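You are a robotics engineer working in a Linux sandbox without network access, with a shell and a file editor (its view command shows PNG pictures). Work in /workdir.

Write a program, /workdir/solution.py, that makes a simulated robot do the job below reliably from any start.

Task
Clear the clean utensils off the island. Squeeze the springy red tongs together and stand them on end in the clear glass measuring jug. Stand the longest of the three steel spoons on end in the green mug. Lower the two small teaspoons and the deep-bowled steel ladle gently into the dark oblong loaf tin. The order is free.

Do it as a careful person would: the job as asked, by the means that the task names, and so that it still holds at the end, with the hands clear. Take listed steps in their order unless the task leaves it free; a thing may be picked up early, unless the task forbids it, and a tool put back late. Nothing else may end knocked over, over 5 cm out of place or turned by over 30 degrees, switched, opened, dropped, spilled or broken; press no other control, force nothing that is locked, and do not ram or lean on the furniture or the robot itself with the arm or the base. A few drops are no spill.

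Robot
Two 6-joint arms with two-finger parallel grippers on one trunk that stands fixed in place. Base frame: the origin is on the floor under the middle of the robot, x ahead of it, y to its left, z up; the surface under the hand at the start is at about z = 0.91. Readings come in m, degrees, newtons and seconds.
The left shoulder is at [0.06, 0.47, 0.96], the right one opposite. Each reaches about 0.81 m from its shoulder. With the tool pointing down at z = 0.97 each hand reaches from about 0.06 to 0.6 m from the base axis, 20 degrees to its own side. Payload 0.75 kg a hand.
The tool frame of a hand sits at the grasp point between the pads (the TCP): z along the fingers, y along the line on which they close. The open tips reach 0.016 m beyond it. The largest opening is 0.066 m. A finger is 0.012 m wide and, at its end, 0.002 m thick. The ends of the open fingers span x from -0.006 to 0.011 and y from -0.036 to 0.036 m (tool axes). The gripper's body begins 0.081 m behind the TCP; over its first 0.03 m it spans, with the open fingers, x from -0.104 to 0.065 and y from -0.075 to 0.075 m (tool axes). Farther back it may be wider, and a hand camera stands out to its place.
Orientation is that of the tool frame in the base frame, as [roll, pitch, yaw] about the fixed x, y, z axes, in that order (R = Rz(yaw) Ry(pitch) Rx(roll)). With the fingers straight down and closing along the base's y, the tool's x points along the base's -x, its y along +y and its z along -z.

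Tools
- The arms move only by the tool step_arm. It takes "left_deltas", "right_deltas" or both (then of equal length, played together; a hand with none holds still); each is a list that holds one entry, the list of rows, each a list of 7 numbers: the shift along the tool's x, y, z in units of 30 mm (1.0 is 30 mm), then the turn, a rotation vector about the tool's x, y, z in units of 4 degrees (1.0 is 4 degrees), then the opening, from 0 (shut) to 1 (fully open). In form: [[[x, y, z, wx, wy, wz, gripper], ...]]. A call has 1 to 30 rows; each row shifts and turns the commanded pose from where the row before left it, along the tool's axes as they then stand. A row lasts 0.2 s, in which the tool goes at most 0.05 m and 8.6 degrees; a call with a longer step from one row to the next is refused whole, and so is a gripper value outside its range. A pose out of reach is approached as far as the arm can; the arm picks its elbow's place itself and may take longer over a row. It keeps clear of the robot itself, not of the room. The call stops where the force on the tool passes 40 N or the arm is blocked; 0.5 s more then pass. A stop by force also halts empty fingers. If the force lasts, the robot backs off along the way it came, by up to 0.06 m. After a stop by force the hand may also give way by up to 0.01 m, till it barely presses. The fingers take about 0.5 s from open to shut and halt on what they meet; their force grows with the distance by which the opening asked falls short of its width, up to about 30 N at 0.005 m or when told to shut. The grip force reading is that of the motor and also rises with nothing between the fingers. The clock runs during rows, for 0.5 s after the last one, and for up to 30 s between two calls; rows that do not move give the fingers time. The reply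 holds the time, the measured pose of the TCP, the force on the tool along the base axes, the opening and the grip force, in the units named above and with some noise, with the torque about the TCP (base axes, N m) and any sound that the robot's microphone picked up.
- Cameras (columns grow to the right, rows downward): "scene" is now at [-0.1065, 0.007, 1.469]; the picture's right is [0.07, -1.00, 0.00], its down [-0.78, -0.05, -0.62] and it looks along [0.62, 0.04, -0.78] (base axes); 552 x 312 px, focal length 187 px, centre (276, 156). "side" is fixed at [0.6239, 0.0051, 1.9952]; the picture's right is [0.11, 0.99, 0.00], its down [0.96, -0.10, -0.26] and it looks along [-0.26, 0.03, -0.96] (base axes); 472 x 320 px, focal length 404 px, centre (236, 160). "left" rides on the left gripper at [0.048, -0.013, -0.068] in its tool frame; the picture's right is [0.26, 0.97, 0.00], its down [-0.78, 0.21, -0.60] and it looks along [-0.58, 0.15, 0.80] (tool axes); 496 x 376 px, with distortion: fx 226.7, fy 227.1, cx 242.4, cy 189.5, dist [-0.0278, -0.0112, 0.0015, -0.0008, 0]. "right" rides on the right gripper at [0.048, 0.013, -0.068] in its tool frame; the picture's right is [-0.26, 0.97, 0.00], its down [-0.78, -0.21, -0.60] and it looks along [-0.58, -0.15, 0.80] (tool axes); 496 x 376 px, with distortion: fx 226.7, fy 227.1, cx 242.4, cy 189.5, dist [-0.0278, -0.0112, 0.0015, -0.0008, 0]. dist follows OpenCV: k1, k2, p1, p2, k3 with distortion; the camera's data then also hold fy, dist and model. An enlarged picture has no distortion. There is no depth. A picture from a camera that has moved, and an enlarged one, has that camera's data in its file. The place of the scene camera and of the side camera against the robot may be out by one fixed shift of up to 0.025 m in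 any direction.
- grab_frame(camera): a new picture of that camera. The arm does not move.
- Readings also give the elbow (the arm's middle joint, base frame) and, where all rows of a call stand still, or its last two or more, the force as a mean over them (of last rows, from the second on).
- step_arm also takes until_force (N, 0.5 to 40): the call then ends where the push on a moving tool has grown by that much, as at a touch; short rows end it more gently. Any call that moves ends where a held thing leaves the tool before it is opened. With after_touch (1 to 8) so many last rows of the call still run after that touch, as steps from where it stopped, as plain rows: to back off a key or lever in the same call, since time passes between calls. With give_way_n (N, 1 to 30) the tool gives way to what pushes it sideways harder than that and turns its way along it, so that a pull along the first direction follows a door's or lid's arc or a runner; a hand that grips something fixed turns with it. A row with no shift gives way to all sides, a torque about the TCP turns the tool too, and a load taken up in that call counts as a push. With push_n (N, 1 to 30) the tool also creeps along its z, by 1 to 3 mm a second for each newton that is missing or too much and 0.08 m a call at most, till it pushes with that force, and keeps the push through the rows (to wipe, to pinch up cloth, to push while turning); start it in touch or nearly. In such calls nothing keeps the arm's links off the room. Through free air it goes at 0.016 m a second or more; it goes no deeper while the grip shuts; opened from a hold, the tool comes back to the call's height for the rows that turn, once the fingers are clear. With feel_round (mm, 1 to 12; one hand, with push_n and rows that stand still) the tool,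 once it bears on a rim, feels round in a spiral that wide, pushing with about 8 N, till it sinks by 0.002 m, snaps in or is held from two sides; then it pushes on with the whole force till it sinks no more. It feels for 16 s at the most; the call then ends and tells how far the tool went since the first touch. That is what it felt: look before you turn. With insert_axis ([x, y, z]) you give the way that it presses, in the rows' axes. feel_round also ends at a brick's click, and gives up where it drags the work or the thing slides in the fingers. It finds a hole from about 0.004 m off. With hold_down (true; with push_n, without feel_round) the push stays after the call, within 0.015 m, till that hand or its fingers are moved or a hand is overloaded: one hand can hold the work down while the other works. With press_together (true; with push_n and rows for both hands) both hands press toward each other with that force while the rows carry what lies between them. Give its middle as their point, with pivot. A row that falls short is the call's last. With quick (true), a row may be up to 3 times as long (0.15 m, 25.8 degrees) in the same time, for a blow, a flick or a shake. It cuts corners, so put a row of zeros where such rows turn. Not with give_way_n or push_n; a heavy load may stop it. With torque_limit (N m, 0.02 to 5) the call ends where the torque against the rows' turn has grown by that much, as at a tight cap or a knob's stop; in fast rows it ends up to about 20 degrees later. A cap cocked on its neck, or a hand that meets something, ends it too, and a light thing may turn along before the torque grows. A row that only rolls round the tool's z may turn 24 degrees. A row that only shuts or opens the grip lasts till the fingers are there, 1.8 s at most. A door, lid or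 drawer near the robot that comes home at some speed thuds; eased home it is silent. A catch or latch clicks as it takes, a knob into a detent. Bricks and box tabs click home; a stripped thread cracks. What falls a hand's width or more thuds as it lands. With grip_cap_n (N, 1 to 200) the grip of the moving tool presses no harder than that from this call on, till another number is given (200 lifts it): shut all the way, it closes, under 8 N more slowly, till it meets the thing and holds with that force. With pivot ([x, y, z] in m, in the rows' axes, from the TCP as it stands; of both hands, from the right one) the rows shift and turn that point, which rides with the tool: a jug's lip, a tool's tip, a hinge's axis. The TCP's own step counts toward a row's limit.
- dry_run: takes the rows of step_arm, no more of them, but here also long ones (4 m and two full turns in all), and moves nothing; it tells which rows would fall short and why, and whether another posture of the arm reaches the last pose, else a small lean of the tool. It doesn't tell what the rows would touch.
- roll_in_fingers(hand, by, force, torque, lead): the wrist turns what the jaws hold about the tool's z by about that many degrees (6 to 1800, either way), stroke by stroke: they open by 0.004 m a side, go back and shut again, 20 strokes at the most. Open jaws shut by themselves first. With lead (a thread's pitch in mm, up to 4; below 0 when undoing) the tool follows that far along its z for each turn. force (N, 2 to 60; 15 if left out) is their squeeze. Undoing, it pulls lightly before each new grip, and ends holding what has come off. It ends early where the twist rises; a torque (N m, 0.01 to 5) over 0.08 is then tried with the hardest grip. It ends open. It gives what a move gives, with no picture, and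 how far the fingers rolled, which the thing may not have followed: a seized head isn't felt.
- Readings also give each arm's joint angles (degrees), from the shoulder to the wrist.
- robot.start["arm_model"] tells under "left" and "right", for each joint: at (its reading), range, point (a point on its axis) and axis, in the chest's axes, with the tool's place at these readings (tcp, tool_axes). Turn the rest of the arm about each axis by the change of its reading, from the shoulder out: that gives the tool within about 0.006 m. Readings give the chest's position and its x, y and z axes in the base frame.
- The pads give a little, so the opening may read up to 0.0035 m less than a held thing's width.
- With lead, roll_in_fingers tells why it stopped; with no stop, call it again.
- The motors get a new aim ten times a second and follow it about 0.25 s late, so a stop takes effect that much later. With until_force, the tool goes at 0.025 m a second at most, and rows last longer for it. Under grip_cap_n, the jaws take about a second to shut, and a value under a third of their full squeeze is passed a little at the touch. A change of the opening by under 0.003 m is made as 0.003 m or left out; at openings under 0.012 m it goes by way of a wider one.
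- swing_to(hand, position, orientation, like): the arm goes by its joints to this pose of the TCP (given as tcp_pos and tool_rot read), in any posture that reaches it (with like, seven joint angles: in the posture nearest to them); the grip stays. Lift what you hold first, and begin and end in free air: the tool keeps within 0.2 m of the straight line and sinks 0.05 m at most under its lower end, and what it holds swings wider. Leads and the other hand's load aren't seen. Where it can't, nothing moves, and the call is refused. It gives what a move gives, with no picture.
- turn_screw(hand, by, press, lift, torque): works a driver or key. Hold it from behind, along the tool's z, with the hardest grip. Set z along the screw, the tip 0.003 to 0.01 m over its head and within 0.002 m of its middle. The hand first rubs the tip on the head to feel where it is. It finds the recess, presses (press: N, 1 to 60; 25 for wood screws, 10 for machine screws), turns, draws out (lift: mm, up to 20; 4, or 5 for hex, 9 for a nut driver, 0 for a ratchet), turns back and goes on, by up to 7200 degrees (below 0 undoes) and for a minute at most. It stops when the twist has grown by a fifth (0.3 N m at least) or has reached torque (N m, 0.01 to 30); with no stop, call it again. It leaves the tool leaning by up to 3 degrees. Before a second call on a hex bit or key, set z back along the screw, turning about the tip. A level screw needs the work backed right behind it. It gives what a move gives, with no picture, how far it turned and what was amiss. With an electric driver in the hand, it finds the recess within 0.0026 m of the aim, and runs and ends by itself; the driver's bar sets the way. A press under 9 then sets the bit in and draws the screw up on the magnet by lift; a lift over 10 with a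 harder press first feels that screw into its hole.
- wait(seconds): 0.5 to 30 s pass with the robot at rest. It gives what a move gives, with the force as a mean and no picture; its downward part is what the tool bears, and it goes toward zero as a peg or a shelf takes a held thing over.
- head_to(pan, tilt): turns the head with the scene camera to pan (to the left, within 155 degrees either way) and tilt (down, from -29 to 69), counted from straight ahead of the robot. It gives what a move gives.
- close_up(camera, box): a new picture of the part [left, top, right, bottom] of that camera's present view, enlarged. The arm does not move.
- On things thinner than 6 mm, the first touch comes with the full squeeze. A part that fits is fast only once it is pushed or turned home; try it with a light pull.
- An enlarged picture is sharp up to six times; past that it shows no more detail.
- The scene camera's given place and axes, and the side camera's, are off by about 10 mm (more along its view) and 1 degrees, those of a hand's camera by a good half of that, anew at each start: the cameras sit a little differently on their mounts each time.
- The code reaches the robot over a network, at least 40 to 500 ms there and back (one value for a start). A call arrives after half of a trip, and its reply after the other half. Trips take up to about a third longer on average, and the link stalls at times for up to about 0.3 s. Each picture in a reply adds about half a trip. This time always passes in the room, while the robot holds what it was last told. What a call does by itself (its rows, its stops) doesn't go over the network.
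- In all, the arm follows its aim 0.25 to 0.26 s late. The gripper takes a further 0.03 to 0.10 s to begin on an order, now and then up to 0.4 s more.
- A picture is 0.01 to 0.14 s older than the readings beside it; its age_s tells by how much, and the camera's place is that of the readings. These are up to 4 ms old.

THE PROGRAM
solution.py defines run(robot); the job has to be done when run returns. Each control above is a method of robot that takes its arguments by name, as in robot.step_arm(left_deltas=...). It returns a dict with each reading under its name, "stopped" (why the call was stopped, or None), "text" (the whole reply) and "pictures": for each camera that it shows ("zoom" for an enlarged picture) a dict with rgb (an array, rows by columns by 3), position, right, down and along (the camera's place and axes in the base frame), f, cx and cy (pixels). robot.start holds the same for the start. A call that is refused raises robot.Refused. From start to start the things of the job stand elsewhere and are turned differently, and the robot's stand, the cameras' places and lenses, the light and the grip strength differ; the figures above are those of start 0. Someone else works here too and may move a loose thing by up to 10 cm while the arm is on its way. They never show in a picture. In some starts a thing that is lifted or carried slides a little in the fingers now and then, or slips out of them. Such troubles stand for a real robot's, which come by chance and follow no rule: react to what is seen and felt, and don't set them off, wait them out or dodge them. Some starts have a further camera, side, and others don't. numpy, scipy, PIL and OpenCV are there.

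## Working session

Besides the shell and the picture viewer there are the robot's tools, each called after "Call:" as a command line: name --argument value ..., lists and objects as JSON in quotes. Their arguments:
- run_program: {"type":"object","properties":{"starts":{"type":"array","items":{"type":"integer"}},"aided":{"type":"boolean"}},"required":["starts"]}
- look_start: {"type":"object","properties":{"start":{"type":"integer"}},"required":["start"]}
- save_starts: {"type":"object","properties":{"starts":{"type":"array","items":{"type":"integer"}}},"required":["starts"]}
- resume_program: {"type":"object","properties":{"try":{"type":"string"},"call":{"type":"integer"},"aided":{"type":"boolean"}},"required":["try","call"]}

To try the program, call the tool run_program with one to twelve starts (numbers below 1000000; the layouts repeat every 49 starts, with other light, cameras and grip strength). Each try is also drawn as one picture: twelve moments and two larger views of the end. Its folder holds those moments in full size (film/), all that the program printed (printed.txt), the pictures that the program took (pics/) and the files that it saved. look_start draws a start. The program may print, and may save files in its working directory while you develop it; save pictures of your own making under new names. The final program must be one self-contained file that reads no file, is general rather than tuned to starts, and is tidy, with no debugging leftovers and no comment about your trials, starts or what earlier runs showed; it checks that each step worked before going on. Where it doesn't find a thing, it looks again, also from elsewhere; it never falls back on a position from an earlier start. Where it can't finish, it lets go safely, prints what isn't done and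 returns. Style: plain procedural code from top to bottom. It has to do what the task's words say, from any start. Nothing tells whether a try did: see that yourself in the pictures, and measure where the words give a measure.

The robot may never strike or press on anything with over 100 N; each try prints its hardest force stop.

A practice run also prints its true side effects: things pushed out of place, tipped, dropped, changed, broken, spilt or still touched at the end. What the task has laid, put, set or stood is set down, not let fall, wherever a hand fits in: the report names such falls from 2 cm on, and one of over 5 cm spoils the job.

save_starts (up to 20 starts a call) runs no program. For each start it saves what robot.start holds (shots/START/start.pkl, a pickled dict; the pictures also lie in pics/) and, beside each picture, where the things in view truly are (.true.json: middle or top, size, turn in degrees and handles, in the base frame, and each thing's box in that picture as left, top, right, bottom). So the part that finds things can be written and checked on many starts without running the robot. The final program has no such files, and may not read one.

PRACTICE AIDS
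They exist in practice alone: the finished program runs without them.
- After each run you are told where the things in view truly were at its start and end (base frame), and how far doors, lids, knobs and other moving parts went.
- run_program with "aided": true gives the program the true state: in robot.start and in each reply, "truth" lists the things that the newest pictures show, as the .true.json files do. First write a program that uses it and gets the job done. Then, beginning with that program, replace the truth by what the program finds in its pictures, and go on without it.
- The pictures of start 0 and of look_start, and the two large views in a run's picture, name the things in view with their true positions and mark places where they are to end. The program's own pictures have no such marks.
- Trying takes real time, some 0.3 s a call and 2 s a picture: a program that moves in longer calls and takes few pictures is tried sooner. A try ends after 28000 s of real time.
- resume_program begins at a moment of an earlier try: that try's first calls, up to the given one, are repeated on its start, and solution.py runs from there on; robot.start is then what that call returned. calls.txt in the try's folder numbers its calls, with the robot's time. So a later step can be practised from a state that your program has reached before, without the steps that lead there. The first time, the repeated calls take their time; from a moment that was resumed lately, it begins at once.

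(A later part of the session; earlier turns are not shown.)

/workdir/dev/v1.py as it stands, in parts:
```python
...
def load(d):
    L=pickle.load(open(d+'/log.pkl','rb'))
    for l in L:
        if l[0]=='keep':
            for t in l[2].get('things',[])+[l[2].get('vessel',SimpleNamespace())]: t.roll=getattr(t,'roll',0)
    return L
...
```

Call:
run_program --starts '[111,112,113,114,115,116]'

```text
start 111: the program ran to its end; ended at 397 s after 252 calls; force stops 0; side effects: none; picture: runs/023_start111/film.png
truly, at the start (base frame, m): tongs middle [0.538, -0.205, 0.925], turned 101.0 degrees; measuring jug top [0.68, -0.08, 0.917], turned -90.0 degrees; spoon middle [0.507, 0.119, 0.919], turned -89.0 degrees; mug top [0.632, 0.153, 0.917], turned 106.0 degrees; teaspoon middle [0.463, 0.263, 0.917], turned -178.0 degrees; loaf tin middle [0.4, -0.08, 0.945], turned -90.0 degrees; teaspoon middle [0.37, 0.091, 0.917], turned 171.0 degrees; sauce ladle middle [0.63, -0.28, 0.94], turned 90.0 degrees; mug middle [0.627, 0.17, 0.957], turned 106.0 degrees
truly, at the end (base frame, m): tongs middle [0.69, -0.089, 1.052], turned 178.0 degrees; measuring jug top [0.68, -0.08, 0.917], turned -90.0 degrees; spoon middle [0.644, 0.16, 0.992], turned 179.0 degrees; mug top [0.618, 0.16, 0.917], turned 109.0 degrees; teaspoon middle [0.379, -0.067, 0.921], turned -87.0 degrees; loaf tin middle [0.398, -0.079, 0.945], turned -90.0 degrees; teaspoon middle [0.422, -0.061, 0.921], turned 87.0 degrees; sauce ladle middle [0.401, -0.083, 0.944], turned 92.0 degrees
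truly, parts that move: kitchen timer dial turns from 0 (shut) to 355 (open) degrees: 0 at the start, 0 to 0 on the way, 0 at the end
Setback: there is no sign of the teaspoon at the mapped place.

start 112: the program ran to its end; ended at 402 s after 246 calls; force stops 0; side effects: none; picture: runs/023_start112/film.png
truly, at the start (base frame, m): tongs middle [0.405, -0.235, 0.925], turned 90.0 degrees; measuring jug top [0.515, -0.097, 0.917], turned 95.0 degrees; spoon middle [0.438, 0.199, 0.919], turned 68.0 degrees; mug top [0.658, 0.066, 0.917], turned -97.0 degrees; teaspoon middle [0.531, 0.25, 0.917], turned 98.0 degrees; loaf tin middle [0.3, -0.13, 0.945], turned -90.0 degrees; teaspoon middle [0.312, 0.128, 0.917], turned -108.0 degrees; sauce ladle middle [0.531, -0.366, 0.94], turned -84.0 degrees; torch gas knob middle [0.525, 0.645, 1.058], turned to 0.0 degrees (shut 0.0, open 90.0); measuring jug middle [0.517, -0.12, 0.969], turned 95.0 degrees; kitchen torch middle [0.535, 0.619, 0.98], turned -70.0 degrees; sugar bowl middle [0.545, 0.4, 0.946], turned -90.0 degrees; baked custard middle [0.56, 0.515, 0.934], turned -60.0 degrees; kitchen timer dial middle [0.665, 0.48, 0.958], turned to 0.0 degrees (shut 0.0, open 355.0); kitchen timer middle [0.665, 0.48, 0.927], turned -100.0 degrees
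truly, at the end (base frame, m): tongs middle [0.559, -0.092, 1.049], turned -159.0 degrees; measuring jug top [0.515, -0.097, 0.917], turned 95.0 degrees; spoon middle [0.674, 0.046, 0.993], turned 128.0 degrees; mug top [0.657, 0.066, 0.917], turned -95.0 degrees; teaspoon middle [0.285, -0.111, 0.921], turned -90.0 degrees; loaf tin middle [0.301, -0.13, 0.945], turned -90.0 degrees; teaspoon middle [0.318, -0.124, 0.921], turned -84.0 degrees; sauce ladle middle [0.288, -0.13, 0.938], turned -93.0 degrees; torch gas knob middle [0.525, 0.645, 1.058], turned to 0.0 degrees (shut 0.0, open 90.0); sugar bowl middle [0.545, 0.4, 0.946], turned -90.0 degrees; kitchen torch middle [0.535, 0.619, 0.98], turned -70.0 degrees; baked custard middle [0.56, 0.515, 0.934], turned -60.0 degrees
truly, parts that move: torch gas knob turns from 0 (shut) to 90 (open) degrees: 0 at the start, 0 to 0 on the way, 0 at the end; kitchen timer dial turns from 0 (shut) to 355 (open) degrees: 0 at the start, 0 to 0 on the way, 0 at the end; torch igniter slides from 0 (shut) to 5 (open) mm: -0 at the start, -0 to -0 on the way, -0 at the end
Setback: there is no sign of the spoon at the mapped place.

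start 113: the program ran to its end; ended at 437 s after 234 calls; force stops 0; side effects: none; picture: runs/023_start113/film.png
truly, at the start (base frame, m): tongs middle [0.532, -0.21, 0.925], turned 100.0 degrees; measuring jug top [0.68, -0.08, 0.917], turned -90.0 degrees; spoon middle [0.519, 0.115, 0.919], turned -101.0 degrees; mug top [0.725, 0.121, 0.917], turned 151.0 degrees; teaspoon middle [0.464, 0.296, 0.917], turned 24.0 degrees; loaf tin middle [0.4, -0.08, 0.945], turned -90.0 degrees; teaspoon middle [0.376, 0.146, 0.917], turned -70.0 degrees; sauce ladle middle [0.65, -0.319, 0.94], turned 91.0 degrees
truly, at the end (base frame, m): tongs middle [0.685, -0.093, 1.052], turned 113.0 degrees; measuring jug top [0.68, -0.08, 0.917], turned -90.0 degrees; spoon middle [0.752, 0.121, 0.993], turned 175.0 degrees; mug top [0.725, 0.121, 0.917], turned 151.0 degrees; teaspoon middle [0.421, -0.067, 0.921], turned -87.0 degrees; loaf tin middle [0.398, -0.08, 0.945], turned -90.0 degrees; teaspoon middle [0.374, -0.077, 0.921], turned -85.0 degrees; sauce ladle middle [0.409, -0.081, 0.941], turned 91.0 degrees; sugar bowl middle [0.645, 0.45, 0.946], turned -90.0 degrees; torch gas knob middle [0.625, 0.695, 1.058], turned to 0.0 degrees (shut 0.0, open 90.0)
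truly, parts that move: torch gas knob turns from 0 (shut) to 90 (open) degrees: 0 at the start, 0 to 0 on the way, 0 at the end; kitchen timer dial turns from 0 (shut) to 355 (open) degrees: 0 at the start, 0 to 0 on the way, 0 at the end

start 114: the program ran to its end; ended at 475 s after 246 calls; force stops 0; side effects: none; picture: runs/023_start114/film.png
truly, at the start (base frame, m): tongs middle [0.494, -0.063, 0.925], turned -95.0 degrees; measuring jug top [0.63, 0.07, 0.917], turned -90.0 degrees; spoon middle [0.44, 0.28, 0.919], turned -90.0 degrees; mug top [0.64, 0.254, 0.917], turned 17.0 degrees; teaspoon middle [0.488, 0.478, 0.917], turned -172.0 degrees; loaf tin middle [0.35, 0.07, 0.945], turned -90.0 degrees; teaspoon middle [0.368, 0.331, 0.917], turned -85.0 degrees; sauce ladle middle [0.593, -0.172, 0.94], turned -96.0 degrees; mug middle [0.657, 0.259, 0.957], turned 17.0 degrees; measuring jug middle [0.63, 0.093, 0.969], turned -90.0 degrees; split vanilla pod middle [0.655, 0.379, 0.912], turned -98.0 degrees
truly, at the end (base frame, m): tongs middle [0.586, 0.072, 1.05], turned -17.0 degrees; measuring jug top [0.63, 0.07, 0.917], turned -90.0 degrees; spoon middle [0.667, 0.251, 0.993], turned -179.0 degrees; mug top [0.64, 0.254, 0.917], turned 17.0 degrees; teaspoon middle [0.372, 0.067, 0.921], turned 78.0 degrees; loaf tin middle [0.351, 0.07, 0.945], turned -90.0 degrees; teaspoon middle [0.336, 0.075, 0.921], turned -100.0 degrees; sauce ladle middle [0.353, 0.074, 0.944], turned -92.0 degrees; sugar bowl middle [0.595, 0.6, 0.946], turned -90.0 degrees
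truly, parts that move: kitchen timer dial turns from 0 (shut) to 355 (open) degrees: 0 at the start, 0 to 0 on the way, 0 at the end

start 115: the program ran to its end; ended at 353 s after 231 calls; force stops 0; side effects: none; picture: runs/023_start115/film.png
truly, at the start (base frame, m): tongs middle [0.487, -0.235, 0.925], turned -100.0 degrees; measuring jug top [0.56, 0.037, 0.917], turned 104.0 degrees; spoon middle [0.44, 0.18, 0.919], turned -90.0 degrees; mug top [0.686, 0.183, 0.917], turned 78.0 degrees; teaspoon middle [0.496, 0.355, 0.917], turned -144.0 degrees; loaf tin middle [0.341, -0.065, 0.945], turned -94.0 degrees; teaspoon middle [0.346, 0.319, 0.917], turned -52.0 degrees; sauce ladle middle [0.58, -0.23, 0.94], turned 90.0 degrees; measuring jug middle [0.565, 0.015, 0.969], turned 104.0 degrees
truly, at the end (base frame, m): tongs middle [0.572, 0.046, 1.055], turned -102.0 degrees; measuring jug top [0.56, 0.037, 0.917], turned 104.0 degrees; spoon middle [0.713, 0.182, 0.993], turned 173.0 degrees; mug top [0.686, 0.183, 0.917], turned 78.0 degrees; teaspoon middle [0.365, -0.061, 0.921], turned -93.0 degrees; loaf tin middle [0.341, -0.066, 0.945], turned -94.0 degrees; teaspoon middle [0.31, -0.062, 0.921], turned -86.0 degrees; sauce ladle middle [0.336, -0.066, 0.944], turned 86.0 degrees; sugar bowl middle [0.595, 0.5, 0.946], turned -90.0 degrees
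truly, parts that move: kitchen timer dial turns from 0 (shut) to 355 (open) degrees: 0 at the start, 0 to 0 on the way, 0 at the end

start 116: the program ran to its end; ended at 404 s after 244 calls; force stops 0; side effects: none; picture: runs/023_start116/film.png
truly, at the start (base frame, m): tongs middle [0.405, -0.135, 0.925], turned 90.0 degrees; measuring jug top [0.58, -0.03, 0.917], turned -90.0 degrees; spoon middle [0.388, 0.257, 0.919], turned 79.0 degrees; mug top [0.55, 0.251, 0.917], turned -31.0 degrees; teaspoon middle [0.531, 0.124, 0.917], turned -1.0 degrees; loaf tin middle [0.3, -0.03, 0.945], turned -90.0 degrees; teaspoon middle [0.268, 0.185, 0.917], turned 114.0 degrees; sauce ladle middle [0.517, -0.24, 0.94], turned 60.0 degrees; mug middle [0.565, 0.242, 0.957], turned -31.0 degrees; measuring jug middle [0.58, -0.007, 0.969], turned -90.0 degrees; split vanilla pod middle [0.605, 0.279, 0.912], turned -98.0 degrees
truly, at the end (base frame, m): tongs middle [0.624, -0.028, 1.05], turned -163.0 degrees; measuring jug top [0.58, -0.03, 0.917], turned -90.0 degrees; spoon middle [0.57, 0.236, 0.992], turned 142.0 degrees; mug top [0.549, 0.252, 0.917], turned -30.0 degrees; teaspoon middle [0.32, -0.026, 0.921], turned -89.0 degrees; loaf tin middle [0.3, -0.03, 0.945], turned -90.0 degrees; teaspoon middle [0.272, -0.031, 0.921], turned 95.0 degrees; sauce ladle middle [0.296, -0.029, 0.944], turned 91.0 degrees; sugar bowl middle [0.545, 0.5, 0.946], turned -90.0 degrees; mug middle [0.564, 0.243, 0.957], turned -30.0 degrees; baked custard middle [0.56, 0.615, 0.934], turned -60.0 degrees; torch igniter middle [0.514, 0.775, 1.03], slid to -0.0 (shut 0.0, open 0.005); kitchen torch middle [0.534, 0.719, 0.98], turned -70.0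 degrees
truly, parts that move: torch igniter slides from 0 (shut) to 5 (open) mm: -0 at the start, -0 to -0 on the way, -0 at the end; torch gas knob turns from 0 (shut) to 90 (open) degrees: 0 at the start, 0 to 0 on the way, 0 at the end; kitchen timer dial turns from 0 (shut) to 355 (open) degrees: 0 at the start, 0 to 0 on the way, 0 at the end
Setback: there is no sign of the tongs at the mapped place.
```

View /workdir/runs/023_start111/film.png

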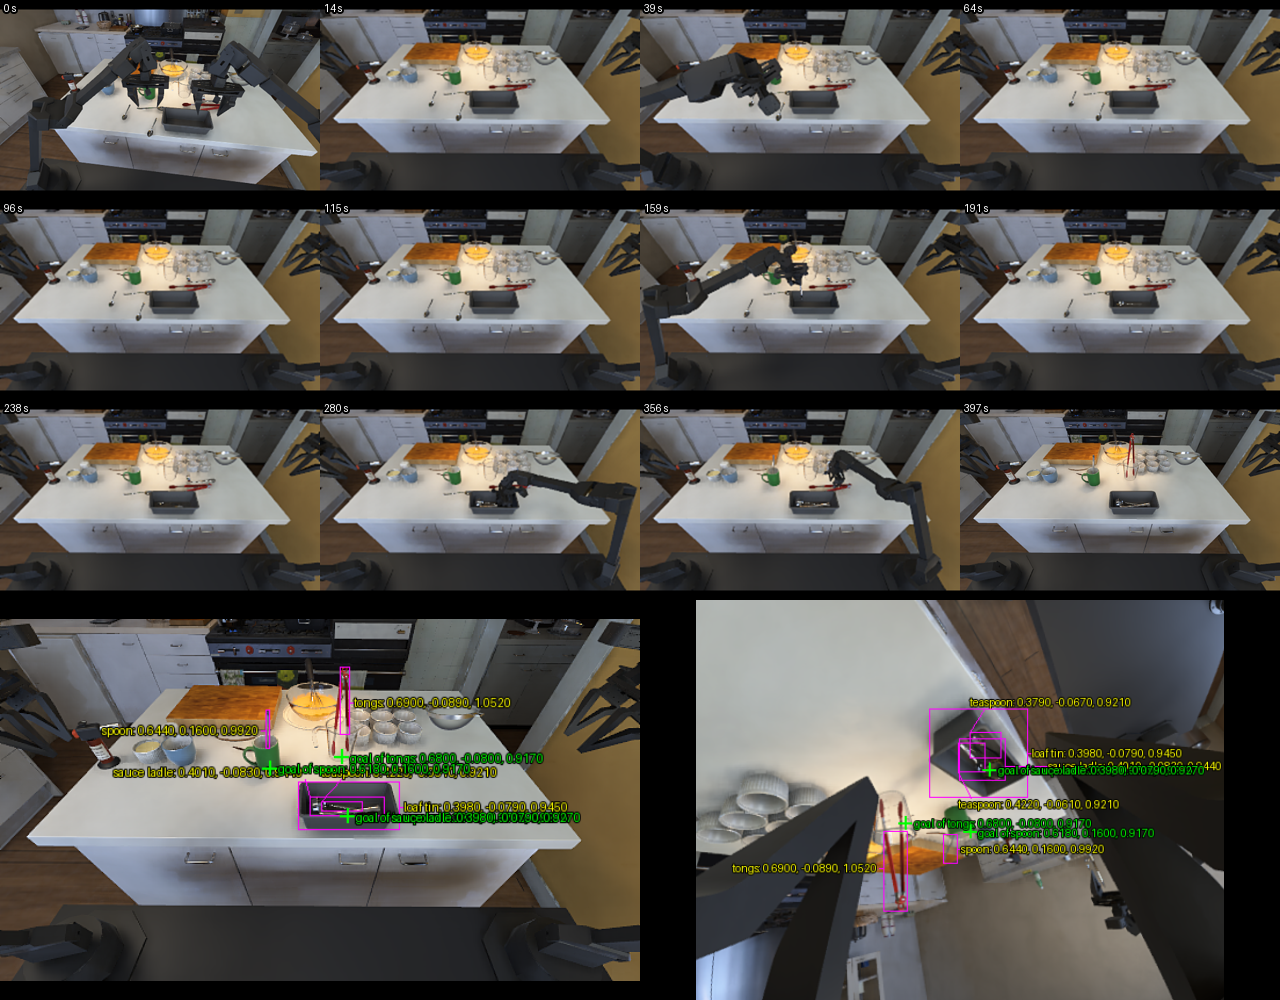

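```bash
cd /workdir && export OMP_NUM_THREADS=1; ls runs/023_start111 runs/023_start111/film; ls runs/023_start111/pics | grep png | tail -32 | tr '\n' ' '; python dev/au.py runs/01[2-7]_* runs/02[0-2]_* | grep -E 'mug|jug' | cut -c1-200
```

```text
runs/023_start111:
calls.txt
film
film.png
pics
printed.txt
solution.py

runs/023_start111/film:
00_0s.png
01_14s.png
02_39s.png
03_64s.png
04_96s.png
05_115s.png
06_159s.png
07_191s.png
08_238s.png
09_280s.png
10_356s.png
11_397s.png
190_zoom.png 203_right.png 206_zoom.png 207_zoom.png 209_zoom.png 210_zoom.png 211_zoom.png 212_zoom.png 215_left.png 217_left.png 225_zoom.png 226_zoom.png 229_zoom.png 230_zoom.png 245_zoom.png 246_zoom.png 248_zoom.png 249_zoom.png 251_zoom.png 252_zoom.png 253_zoom.png 254_zoom.png 256_right.png 258_right.png 266_zoom.png 267_zoom.png 269_zoom.png 270_zoom.png 283_zoom.png 284_zoom.png 287_zoom.png 288_zoom.png 012_start60 | falls tea 0 tea 0 lad 0 spo 2 | measuring jug 61mm@223(tongs:held)
017_start84 | falls tea 0 tea 1 lad 9 spo 4 ton 1 | loaf tin 4mm@91(teaspoon:set); loaf tin 4mm@130(teaspoon:set); mug 7mm@205(spoon:set)
020_start95 | falls tea 1 tea 0 lad 12 spo 4 ton 4 | mug 4mm@190(spoon:set)
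```

```bash
cd /workdir && export OMP_NUM_THREADS=1; cat > dev/mg.py <<'E'
import pickle,sys,numpy as np
d=sys.argv[1]
L=[l for l in pickle.load(open(d+'/log.pkl','rb')) if l[0]!='keep']
for i in range(int(sys.argv[2]),int(sys.argv[3])+1):
    n,kw,r=L[i-1]
    T={t['name']+('T' if 'top' in t else ''):t.get('centre',t.get('top')) for t in r.get('truth',[]) if t['name'] in('mug','spoon')}
    print(i,n,r.get('left_tcp_pos'),r.get('left_wrist_force'),r.get('left_width'),T)
E
python dev/mg.py runs/017_start84 197 211; grep -A22 'plan spoon' runs/017_start84/notes.txt | tail -12 | cut -c1-120; awk '$1>=199 && $1<=211' runs/017_start84/notes.txt | cut -c1-120; python dev/mg.py runs/020_start95 184 194;  awk '$1>=178 && $1<=194' runs/020_start95/notes.txt | cut -c1-120
```

```text
197 step_arm [0.4776, 0.117, 1.0434] [1.8, -0.1, 6.7] 0.008 {'spoon': [0.481, 0.125, 1.016], 'mugT': [0.47, 0.145, 0.917], 'mug': [0.478, 0.129, 0.957]}
198 step_arm [0.4766, 0.1165, 1.0381] [2.1, -1.5, 6.6] 0.0088 {'spoon': [0.481, 0.125, 1.011], 'mugT': [0.47, 0.145, 0.917], 'mug': [0.478, 0.129, 0.957]}
199 step_arm [0.4767, 0.1162, 1.0319] [1.7, 0.5, 6.2] 0.0088 {'spoon': [0.481, 0.125, 1.005], 'mugT': [0.47, 0.145, 0.917], 'mug': [0.478, 0.129, 0.957]}
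200 step_arm [0.4771, 0.116, 1.0305] [3.2, -2.3, 7.3] 0.0088 {'spoon': [0.481, 0.125, 1.003], 'mugT': [0.47, 0.145, 0.917], 'mug': [0.478, 0.129, 0.957]}
201 step_arm [0.4764, 0.1166, 1.0243] [3.1, -1.4, 6.5] 0.0085 {'spoon': [0.479, 0.128, 0.999], 'mugT': [0.47, 0.145, 0.917], 'mug': [0.478, 0.129, 0.957]}
202 step_arm [0.4765, 0.1165, 1.0242] [3.9, -2.6, 8.0] 0.0085 {'spoon': [0.479, 0.128, 0.998], 'mugT': [0.47, 0.145, 0.917], 'mug': [0.478, 0.129, 0.957]}
203 step_arm [0.4772, 0.1157, 1.0227] [3.8, -1.4, 8.9] 0.0088 {'spoon': [0.48, 0.128, 0.997], 'mugT': [0.469, 0.146, 0.917], 'mug': [0.477, 0.129, 0.957]}
204 step_arm [0.4768, 0.1166, 1.0157] [-1.0, 1.0, 4.7] 0.0398 {'spoon': [0.482, 0.122, 0.993], 'mugT': [0.469, 0.146, 0.917], 'mug': [0.477, 0.129, 0.957]}
205 step_arm [0.443, 0.1697, 1.0404] [13.7, -9.0, -3.0] 0.0398 {'spoon': [0.477, 0.127, 0.993], 'mugT': [0.466, 0.151, 0.917], 'mug': [0.472, 0.135, 0.957]}
206 step_arm [0.2965, 0.4429, 1.2265] [2.1, -0.4, -8.2] 0.0658 {'spoon': [0.477, 0.127, 0.993], 'mugT': [0.466, 0.151, 0.917], 'mug': [0.472, 0.135, 0.957]}
207 close_up None None None {'spoon': [0.477, 0.127, 0.993], 'mugT': [0.466, 0.151, 0.917], 'mug': [0.472, 0.135, 0.957]}
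208 close_up None None None {'spoon': [0.477, 0.127, 0.993], 'mugT': [0.466, 0.151, 0.917], 'mug': [0.472, 0.135, 0.957]}
209 step_arm [0.2957, 0.4434, 1.2276] [4.4, 0.3, -3.2] 0.0658 {'spoon': [0.477, 0.127, 0.993], 'mugT': [0.466, 0.151, 0.917], 'mug': [0.472, 0.135, 0.957]}
210 close_up None None None {'spoon': [0.477, 0.127, 0.993], 'mugT': [0.466, 0.151, 0.917], 'mug': [0.472, 0.135, 0.957]}
211 close_up None None None {'spoon': [0.477, 0.127, 0.993], 'mugT': [0.466, 0.151, 0.917], 'mug': [0.472, 0.135, 0.957]}
186 lower 0.0018 -0.0004 18.2 0.0333
187 relieved 0.004 8.5
187 touch 0.001 [-0.     -0.0005 -0.    ]
188 shut 0.0083 [-0.0003  0.0003 -0.0008]
188 sidestep [0. 0. 0.] 0.0 0.0 0.0159 0.0159
191 held spoon 0 0.0083 1.0 0.9 [ 0.  1. -0. -2. -0.]
191 placing 0.8 [-1.005  0.383 -0.   ]
191 way spoon [0.16 0.08] 0 0.0
194 held spoon 0 0.0083 1.23 1.15 [-7. -1.  1. -1. -0.]
194 there mug 0.85 1.0 0.0008
195 in [-0.0017 -0.0013  0.0004] 3.3 0.0083
196 in [0.0005 0.0018 0.0016] 6.4 0.008
199 lower 0.0057 0.0066 6.2 0.0088
200 lower 0.0057 0.0012 7.3 0.0088
201 lower 0.0057 0.0069 6.5 0.0085
202 lower 0.0023 -0.0005 8.0 0.0085
203 lower 0.0028 0.0023 8.9 0.0088
203 set down -0.0002 [ 0.0007 -0.0016 -0.0062] 0.0088
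205 way None [0 0] 0 0.0
208 inside spoon 0.47 [ 6.253  0.119 -0.002]
208 way None [0 0] 0 0.0
211 there tin 0.8 1.0 0.001
211 there tongs 0.91 0.68 0.0012
211 there jug 0.69 1.0 0.0018
211 plan tongs 4.2 3.3 ('right', 1, (-0.028), array([ 0.,  4., -1.]))
211 way None [0 0] 0 0.0
184 step_arm [0.5778, 0.1869, 1.0324] [2.1, 0.0, 4.5] 0.0085 {'spoon': [0.582, 0.205, 1.01], 'mugT': [0.564, 0.222, 0.917], 'mug': [0.564, 0.204, 0.957]}
185 step_arm [0.5775, 0.1867, 1.0266] [1.6, -0.4, 5.9] 0.0085 {'spoon': [0.582, 0.205, 1.004], 'mugT': [0.564, 0.222, 0.917], 'mug': [0.564, 0.204, 0.957]}
186 step_arm [0.5776, 0.1865, 1.0259] [2.3, 0.4, 6.0] 0.0085 {'spoon': [0.582, 0.205, 1.004], 'mugT': [0.564, 0.222, 0.917], 'mug': [0.564, 0.204, 0.957]}
187 step_arm [0.5777, 0.1865, 1.0187] [2.4, 0.5, 7.0] 0.0085 {'spoon': [0.58, 0.207, 0.998], 'mugT': [0.564, 0.222, 0.917], 'mug': [0.564, 0.204, 0.957]}
188 step_arm [0.5785, 0.186, 1.0161] [2.9, 1.0, 5.8] 0.0085 {'spoon': [0.58, 0.207, 0.997], 'mugT': [0.564, 0.222, 0.917], 'mug': [0.564, 0.204, 0.957]}
189 step_arm [0.5774, 0.1859, 1.0123] [-3.2, 0.0, 4.9] 0.0396 {'spoon': [0.583, 0.204, 0.993], 'mugT': [0.564, 0.222, 0.917], 'mug': [0.564, 0.204, 0.957]}
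190 step_arm [0.5298, 0.23, 1.0347] [15.4, -5.8, -1.7] 0.0396 {'spoon': [0.579, 0.206, 0.993], 'mugT': [0.56, 0.224, 0.917], 'mug': [0.56, 0.206, 0.957]}
191 step_arm [0.3041, 0.462, 1.2222] [2.8, -1.3, -8.6] 0.0659 {'spoon': [0.579, 0.206, 0.993], 'mugT': [0.56, 0.224, 0.917], 'mug': [0.56, 0.206, 0.957]}
192 close_up None None None {'spoon': [0.579, 0.206, 0.993], 'mugT': [0.56, 0.224, 0.917], 'mug': [0.56, 0.206, 0.957]}
193 close_up None None None {'spoon': [0.579, 0.206, 0.993], 'mugT': [0.56, 0.224, 0.917], 'mug': [0.56, 0.206, 0.957]}
194 step_arm [0.3033, 0.4624, 1.2235] [2.1, 0.3, -5.8] 0.0659 {'spoon': [0.579, 0.206, 0.993], 'mugT': [0.56, 0.224, 0.917]}
180 held spoon 0 0.0081 1.23 1.13 [-5. -0.  2.  1. -0.]
180 there mug 0.84 1.0 0.0008
181 in [ 0.0005  0.0001 -0.0011] 4.1 0.0081
182 in [0.0011 0.0019 0.003 ] 5.6 0.0081
183 in [ 0.0007 -0.0009 -0.0011] 5.2 0.0081
184 lower 0.0057 0.0052 4.5 0.0085
185 lower 0.0057 0.0053 5.9 0.0085
186 lower 0.0057 0.0012 6.0 0.0085
187 lower 0.0057 0.0073 7.0 0.0085
188 lower 0.0026 0.0018 5.8 0.0085
188 set down 0.0001 [ 0.0016 -0.0002 -0.0059] 0.0085
190 way None [0 0] 0 0.0
193 inside spoon 0.48 [6.743 0.113 0.183]
193 way None [0 0] 0 0.0
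```

```bash
cd /workdir && ls && wc -l solution.py src/*.py && cat dev/build.sh && grep -n "def " src/p*.py
```

```text
dev
old
pics
runs
shots
solution.py
src
start0
  1454 solution.py
   140 src/p1.py
   368 src/p2.py
    58 src/p3.py
   125 src/p4.py
   275 src/p5.py
   205 src/p6.py
   313 src/p7.py
  2938 total
#!/bin/bash
cd /workdir
if [ "$1" = final ]; then cat src/p[1-9].py | grep -v '#DEV' > solution.py; else cat src/p[1-9].py dev/wrap.py > solution.py; fi
python -m py_compile solution.py && wc -l solution.py; rm -rf __pycache__
src/p1.py:30:def pose(x=0.0, y=0.0, z=0.0, roll=0.0, pitch=0.0, yaw=0.0):
src/p1.py:40:def place_of(frame):
src/p1.py:44:def lifted(frame, height):
src/p1.py:48:def carried(frame, points):
src/p1.py:53:def step_between(start, end):
src/p1.py:59:def over(value, limit):
src/p1.py:64:def between(knots, places):
src/p1.py:69:def altered(record, **changes):
src/p1.py:74:def search(rate, start, spread, levels, count=200):
src/p1.py:96:def shoulder(arm):
src/p1.py:100:def within_range(joints):
src/p1.py:105:def chain(arm, joints):
src/p1.py:113:def tool_pose(arm, joints=None):
src/p1.py:118:def joints_for(arm, tool):
src/p2.py:9:def part(points, cue, weight):
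src/p2.py:16:def line(x, y, z):
src/p2.py:20:def arc(long, wide, z, count, half_angle=None, x=0.0):
src/p2.py:27:def rolled(roll, height, slope):
src/p2.py:33:def strip(middle, half, roll, weight):
src/p2.py:40:def spoon_model(size, roll):
src/p2.py:42:    def placed(points):
src/p2.py:55:def ladle_model(roll):
src/p2.py:69:def tongs_model(gape):
src/p2.py:82:def oblong(long, wide, z, count):
src/p2.py:89:def tin_model():
src/p2.py:95:def flanks(foot, top, low, high, weight):
src/p2.py:101:def mug_model():
src/p2.py:109:def jug_model():
src/p2.py:135:def new_thing(kind, frame, roll=0):
src/p2.py:139:def model_of(thing):
src/p2.py:143:def body_points(model):
src/p2.py:147:def handle_line(kind, roll, leg=0):
src/p2.py:153:def handle_of(thing, leg=0):
src/p2.py:159:def given_camera(picture):
src/p2.py:168:def cue_maps(rgb):
src/p2.py:186:def make_view(picture, camera):
src/p2.py:200:def only_new(view, earlier):
src/p2.py:212:def pixels_of(view, points):
src/p2.py:217:def widened(view, radius):
src/p2.py:227:def match(view, model, poses, radius=0, unseen=0.25):
src/p2.py:247:def facing(view, kind, frame):
src/p2.py:255:def outline(view, thing):
src/p2.py:262:def patch(view, points):
src/p2.py:267:def without(view, *clouds):
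src/p2.py:273:def without_things(view, things):
src/p2.py:284:def fit_lying(view, guess, spread, height_spread=0.0, least=0.8, keep_roll=False):
src/p2.py:294:        def poses(rows):
src/p2.py:298:        def rate(rows, radius):
src/p2.py:309:def identify(view, guess, keep_roll):
src/p2.py:332:def wrong_size(view, fit):
src/p2.py:340:def candidates(view, kind, count, keep_roll=True):
src/p2.py:361:def turn_to_handle(view, vessel):
src/p3.py:3:def unhidden(view, thing, things):
src/p3.py:18:def register(view, things):
src/p3.py:24:        def rate(rows, radius):
src/p3.py:34:def calibrate(arm):
src/p3.py:39:    def adopt(values):
src/p3.py:44:    def misses(values):
src/p3.py:55:def is_calibrated(arm):
src/p4.py:8:def read(world, reply):
src/p4.py:14:def send(world, arm, shifts, turns, openings):
src/p4.py:27:def drag(joints, directions):
src/p4.py:35:def row_sizes(poses):
src/p4.py:41:def follow(world, arm, path, pace):
src/p4.py:62:def straight(arm, target):
src/p4.py:72:def move(world, arm, path, pace=0.9):
src/p4.py:86:def move_straight(world, arm, target, pace=0.5):
src/p4.py:90:def rise(world, arm, height):
src/p4.py:94:def lower(world, arm, height):
src/p4.py:118:def set_opening(world, arm, opening, steps=1):
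src/p5.py:24:def held_model(arm):
src/p5.py:28:def finger_balls(opening):
src/p5.py:38:def body_balls(arm):
src/p5.py:45:def hand_balls(arm, play=0.0, swings=(0,)):
src/p5.py:55:def obstacles(world, ignored=None):
src/p5.py:74:def gaps(arm, joints, cloud, balls):
src/p5.py:83:def posture_cost(arm, tools, cloud, openings, margin, lean_costs):
src/p5.py:99:def grasp_pose(handle, hold, flip, rows):
src/p5.py:106:def look_poses(handle, grasp, flip):
src/p5.py:112:def in_hand(tool, handle):
src/p5.py:120:def pick_cost(arm, handle, hold, flip, rows, cloud):
src/p5.py:131:def item_stages(vessel, kind, rows):
src/p5.py:145:def place_choices(world, arm, vessel, kind):
src/p5.py:160:def place_cost(arm, vessel, kind, grip, choice, rows, cloud):
src/p5.py:172:def arms_reaching(world, *frames):
src/p5.py:177:def plan_job(world, item, vessel):
src/p5.py:184:            def rate(rows, _):
src/p5.py:197:def plan_placing(world, arm, vessel):
src/p5.py:201:        def rate(rows, _):
src/p5.py:210:def free_spot(world, item, vessel):
src/p5.py:227:def plan_shift(world, item, spot):
src/p5.py:232:        def rate(rows, _):
src/p5.py:242:def sidestep(world, arm, item, balls, tool, way):
src/p5.py:254:def travel(world, arm, goal, swings=(0,)):
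src/p6.py:12:def hand_camera(arm):
src/p6.py:16:def without_fingers(view, arm):
src/p6.py:22:def without_arm(view, arm):
src/p6.py:34:def take_view(world, arm=None, box=None):
src/p6.py:46:def close_view(world, point, half_width, arm=None):
src/p6.py:56:def retaken(world, views):
src/p6.py:60:def of_kind(world, *kinds):
src/p6.py:64:def missing(world):
src/p6.py:68:def forget(world, thing):
src/p6.py:74:def collides(world, thing):
src/p6.py:80:def find(world, kind, views):
src/p6.py:109:def level_head(world):
src/p6.py:124:def is_there(view, thing):
src/p6.py:133:def survey(world):
src/p6.py:148:def take_sighting(world, arm):
src/p6.py:161:def calibrate_arm(world, arm):
src/p6.py:172:def hover_over(world, arm, point):
src/p6.py:181:def look_around(world):
src/p6.py:194:def stand_by(world, arm, watched=(0.5, 0.0, TABLE)):
src/p7.py:3:def look_again(world, arm, item, near):
src/p7.py:17:def check_grip(arm, item, hold):
src/p7.py:22:def rolls_in_hand(arm, item):
src/p7.py:29:def pick(world, plan, item):
src/p7.py:33:    def grasp():
src/p7.py:67:def lift(world, arm, height):
src/p7.py:77:def measure_grip(arm, views, earlier):
src/p7.py:88:        def grips(rows):
src/p7.py:93:        def rate(rows, radius):
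src/p7.py:107:def let_go(world, arm, opening):
src/p7.py:112:def lay_down(world, arm, rest):
src/p7.py:123:def shift(world, item, vessel):
src/p7.py:136:def bring_over(world, arm, vessel, earlier, limit):
src/p7.py:155:def put_in(world, arm, vessel, figures):
src/p7.py:178:def check_inside(world, item, vessel, figures, views):
src/p7.py:185:    def rate(rows, radius):
src/p7.py:198:def put_away(world, item, vessel):
src/p7.py:225:def clear_hand(world, arm):
src/p7.py:242:def attempt(world, step, *arguments):
src/p7.py:253:def clear_hands(world):
src/p7.py:260:def set_up(robot):
src/p7.py:277:def next_item(world):
src/p7.py:284:def run(robot):
```

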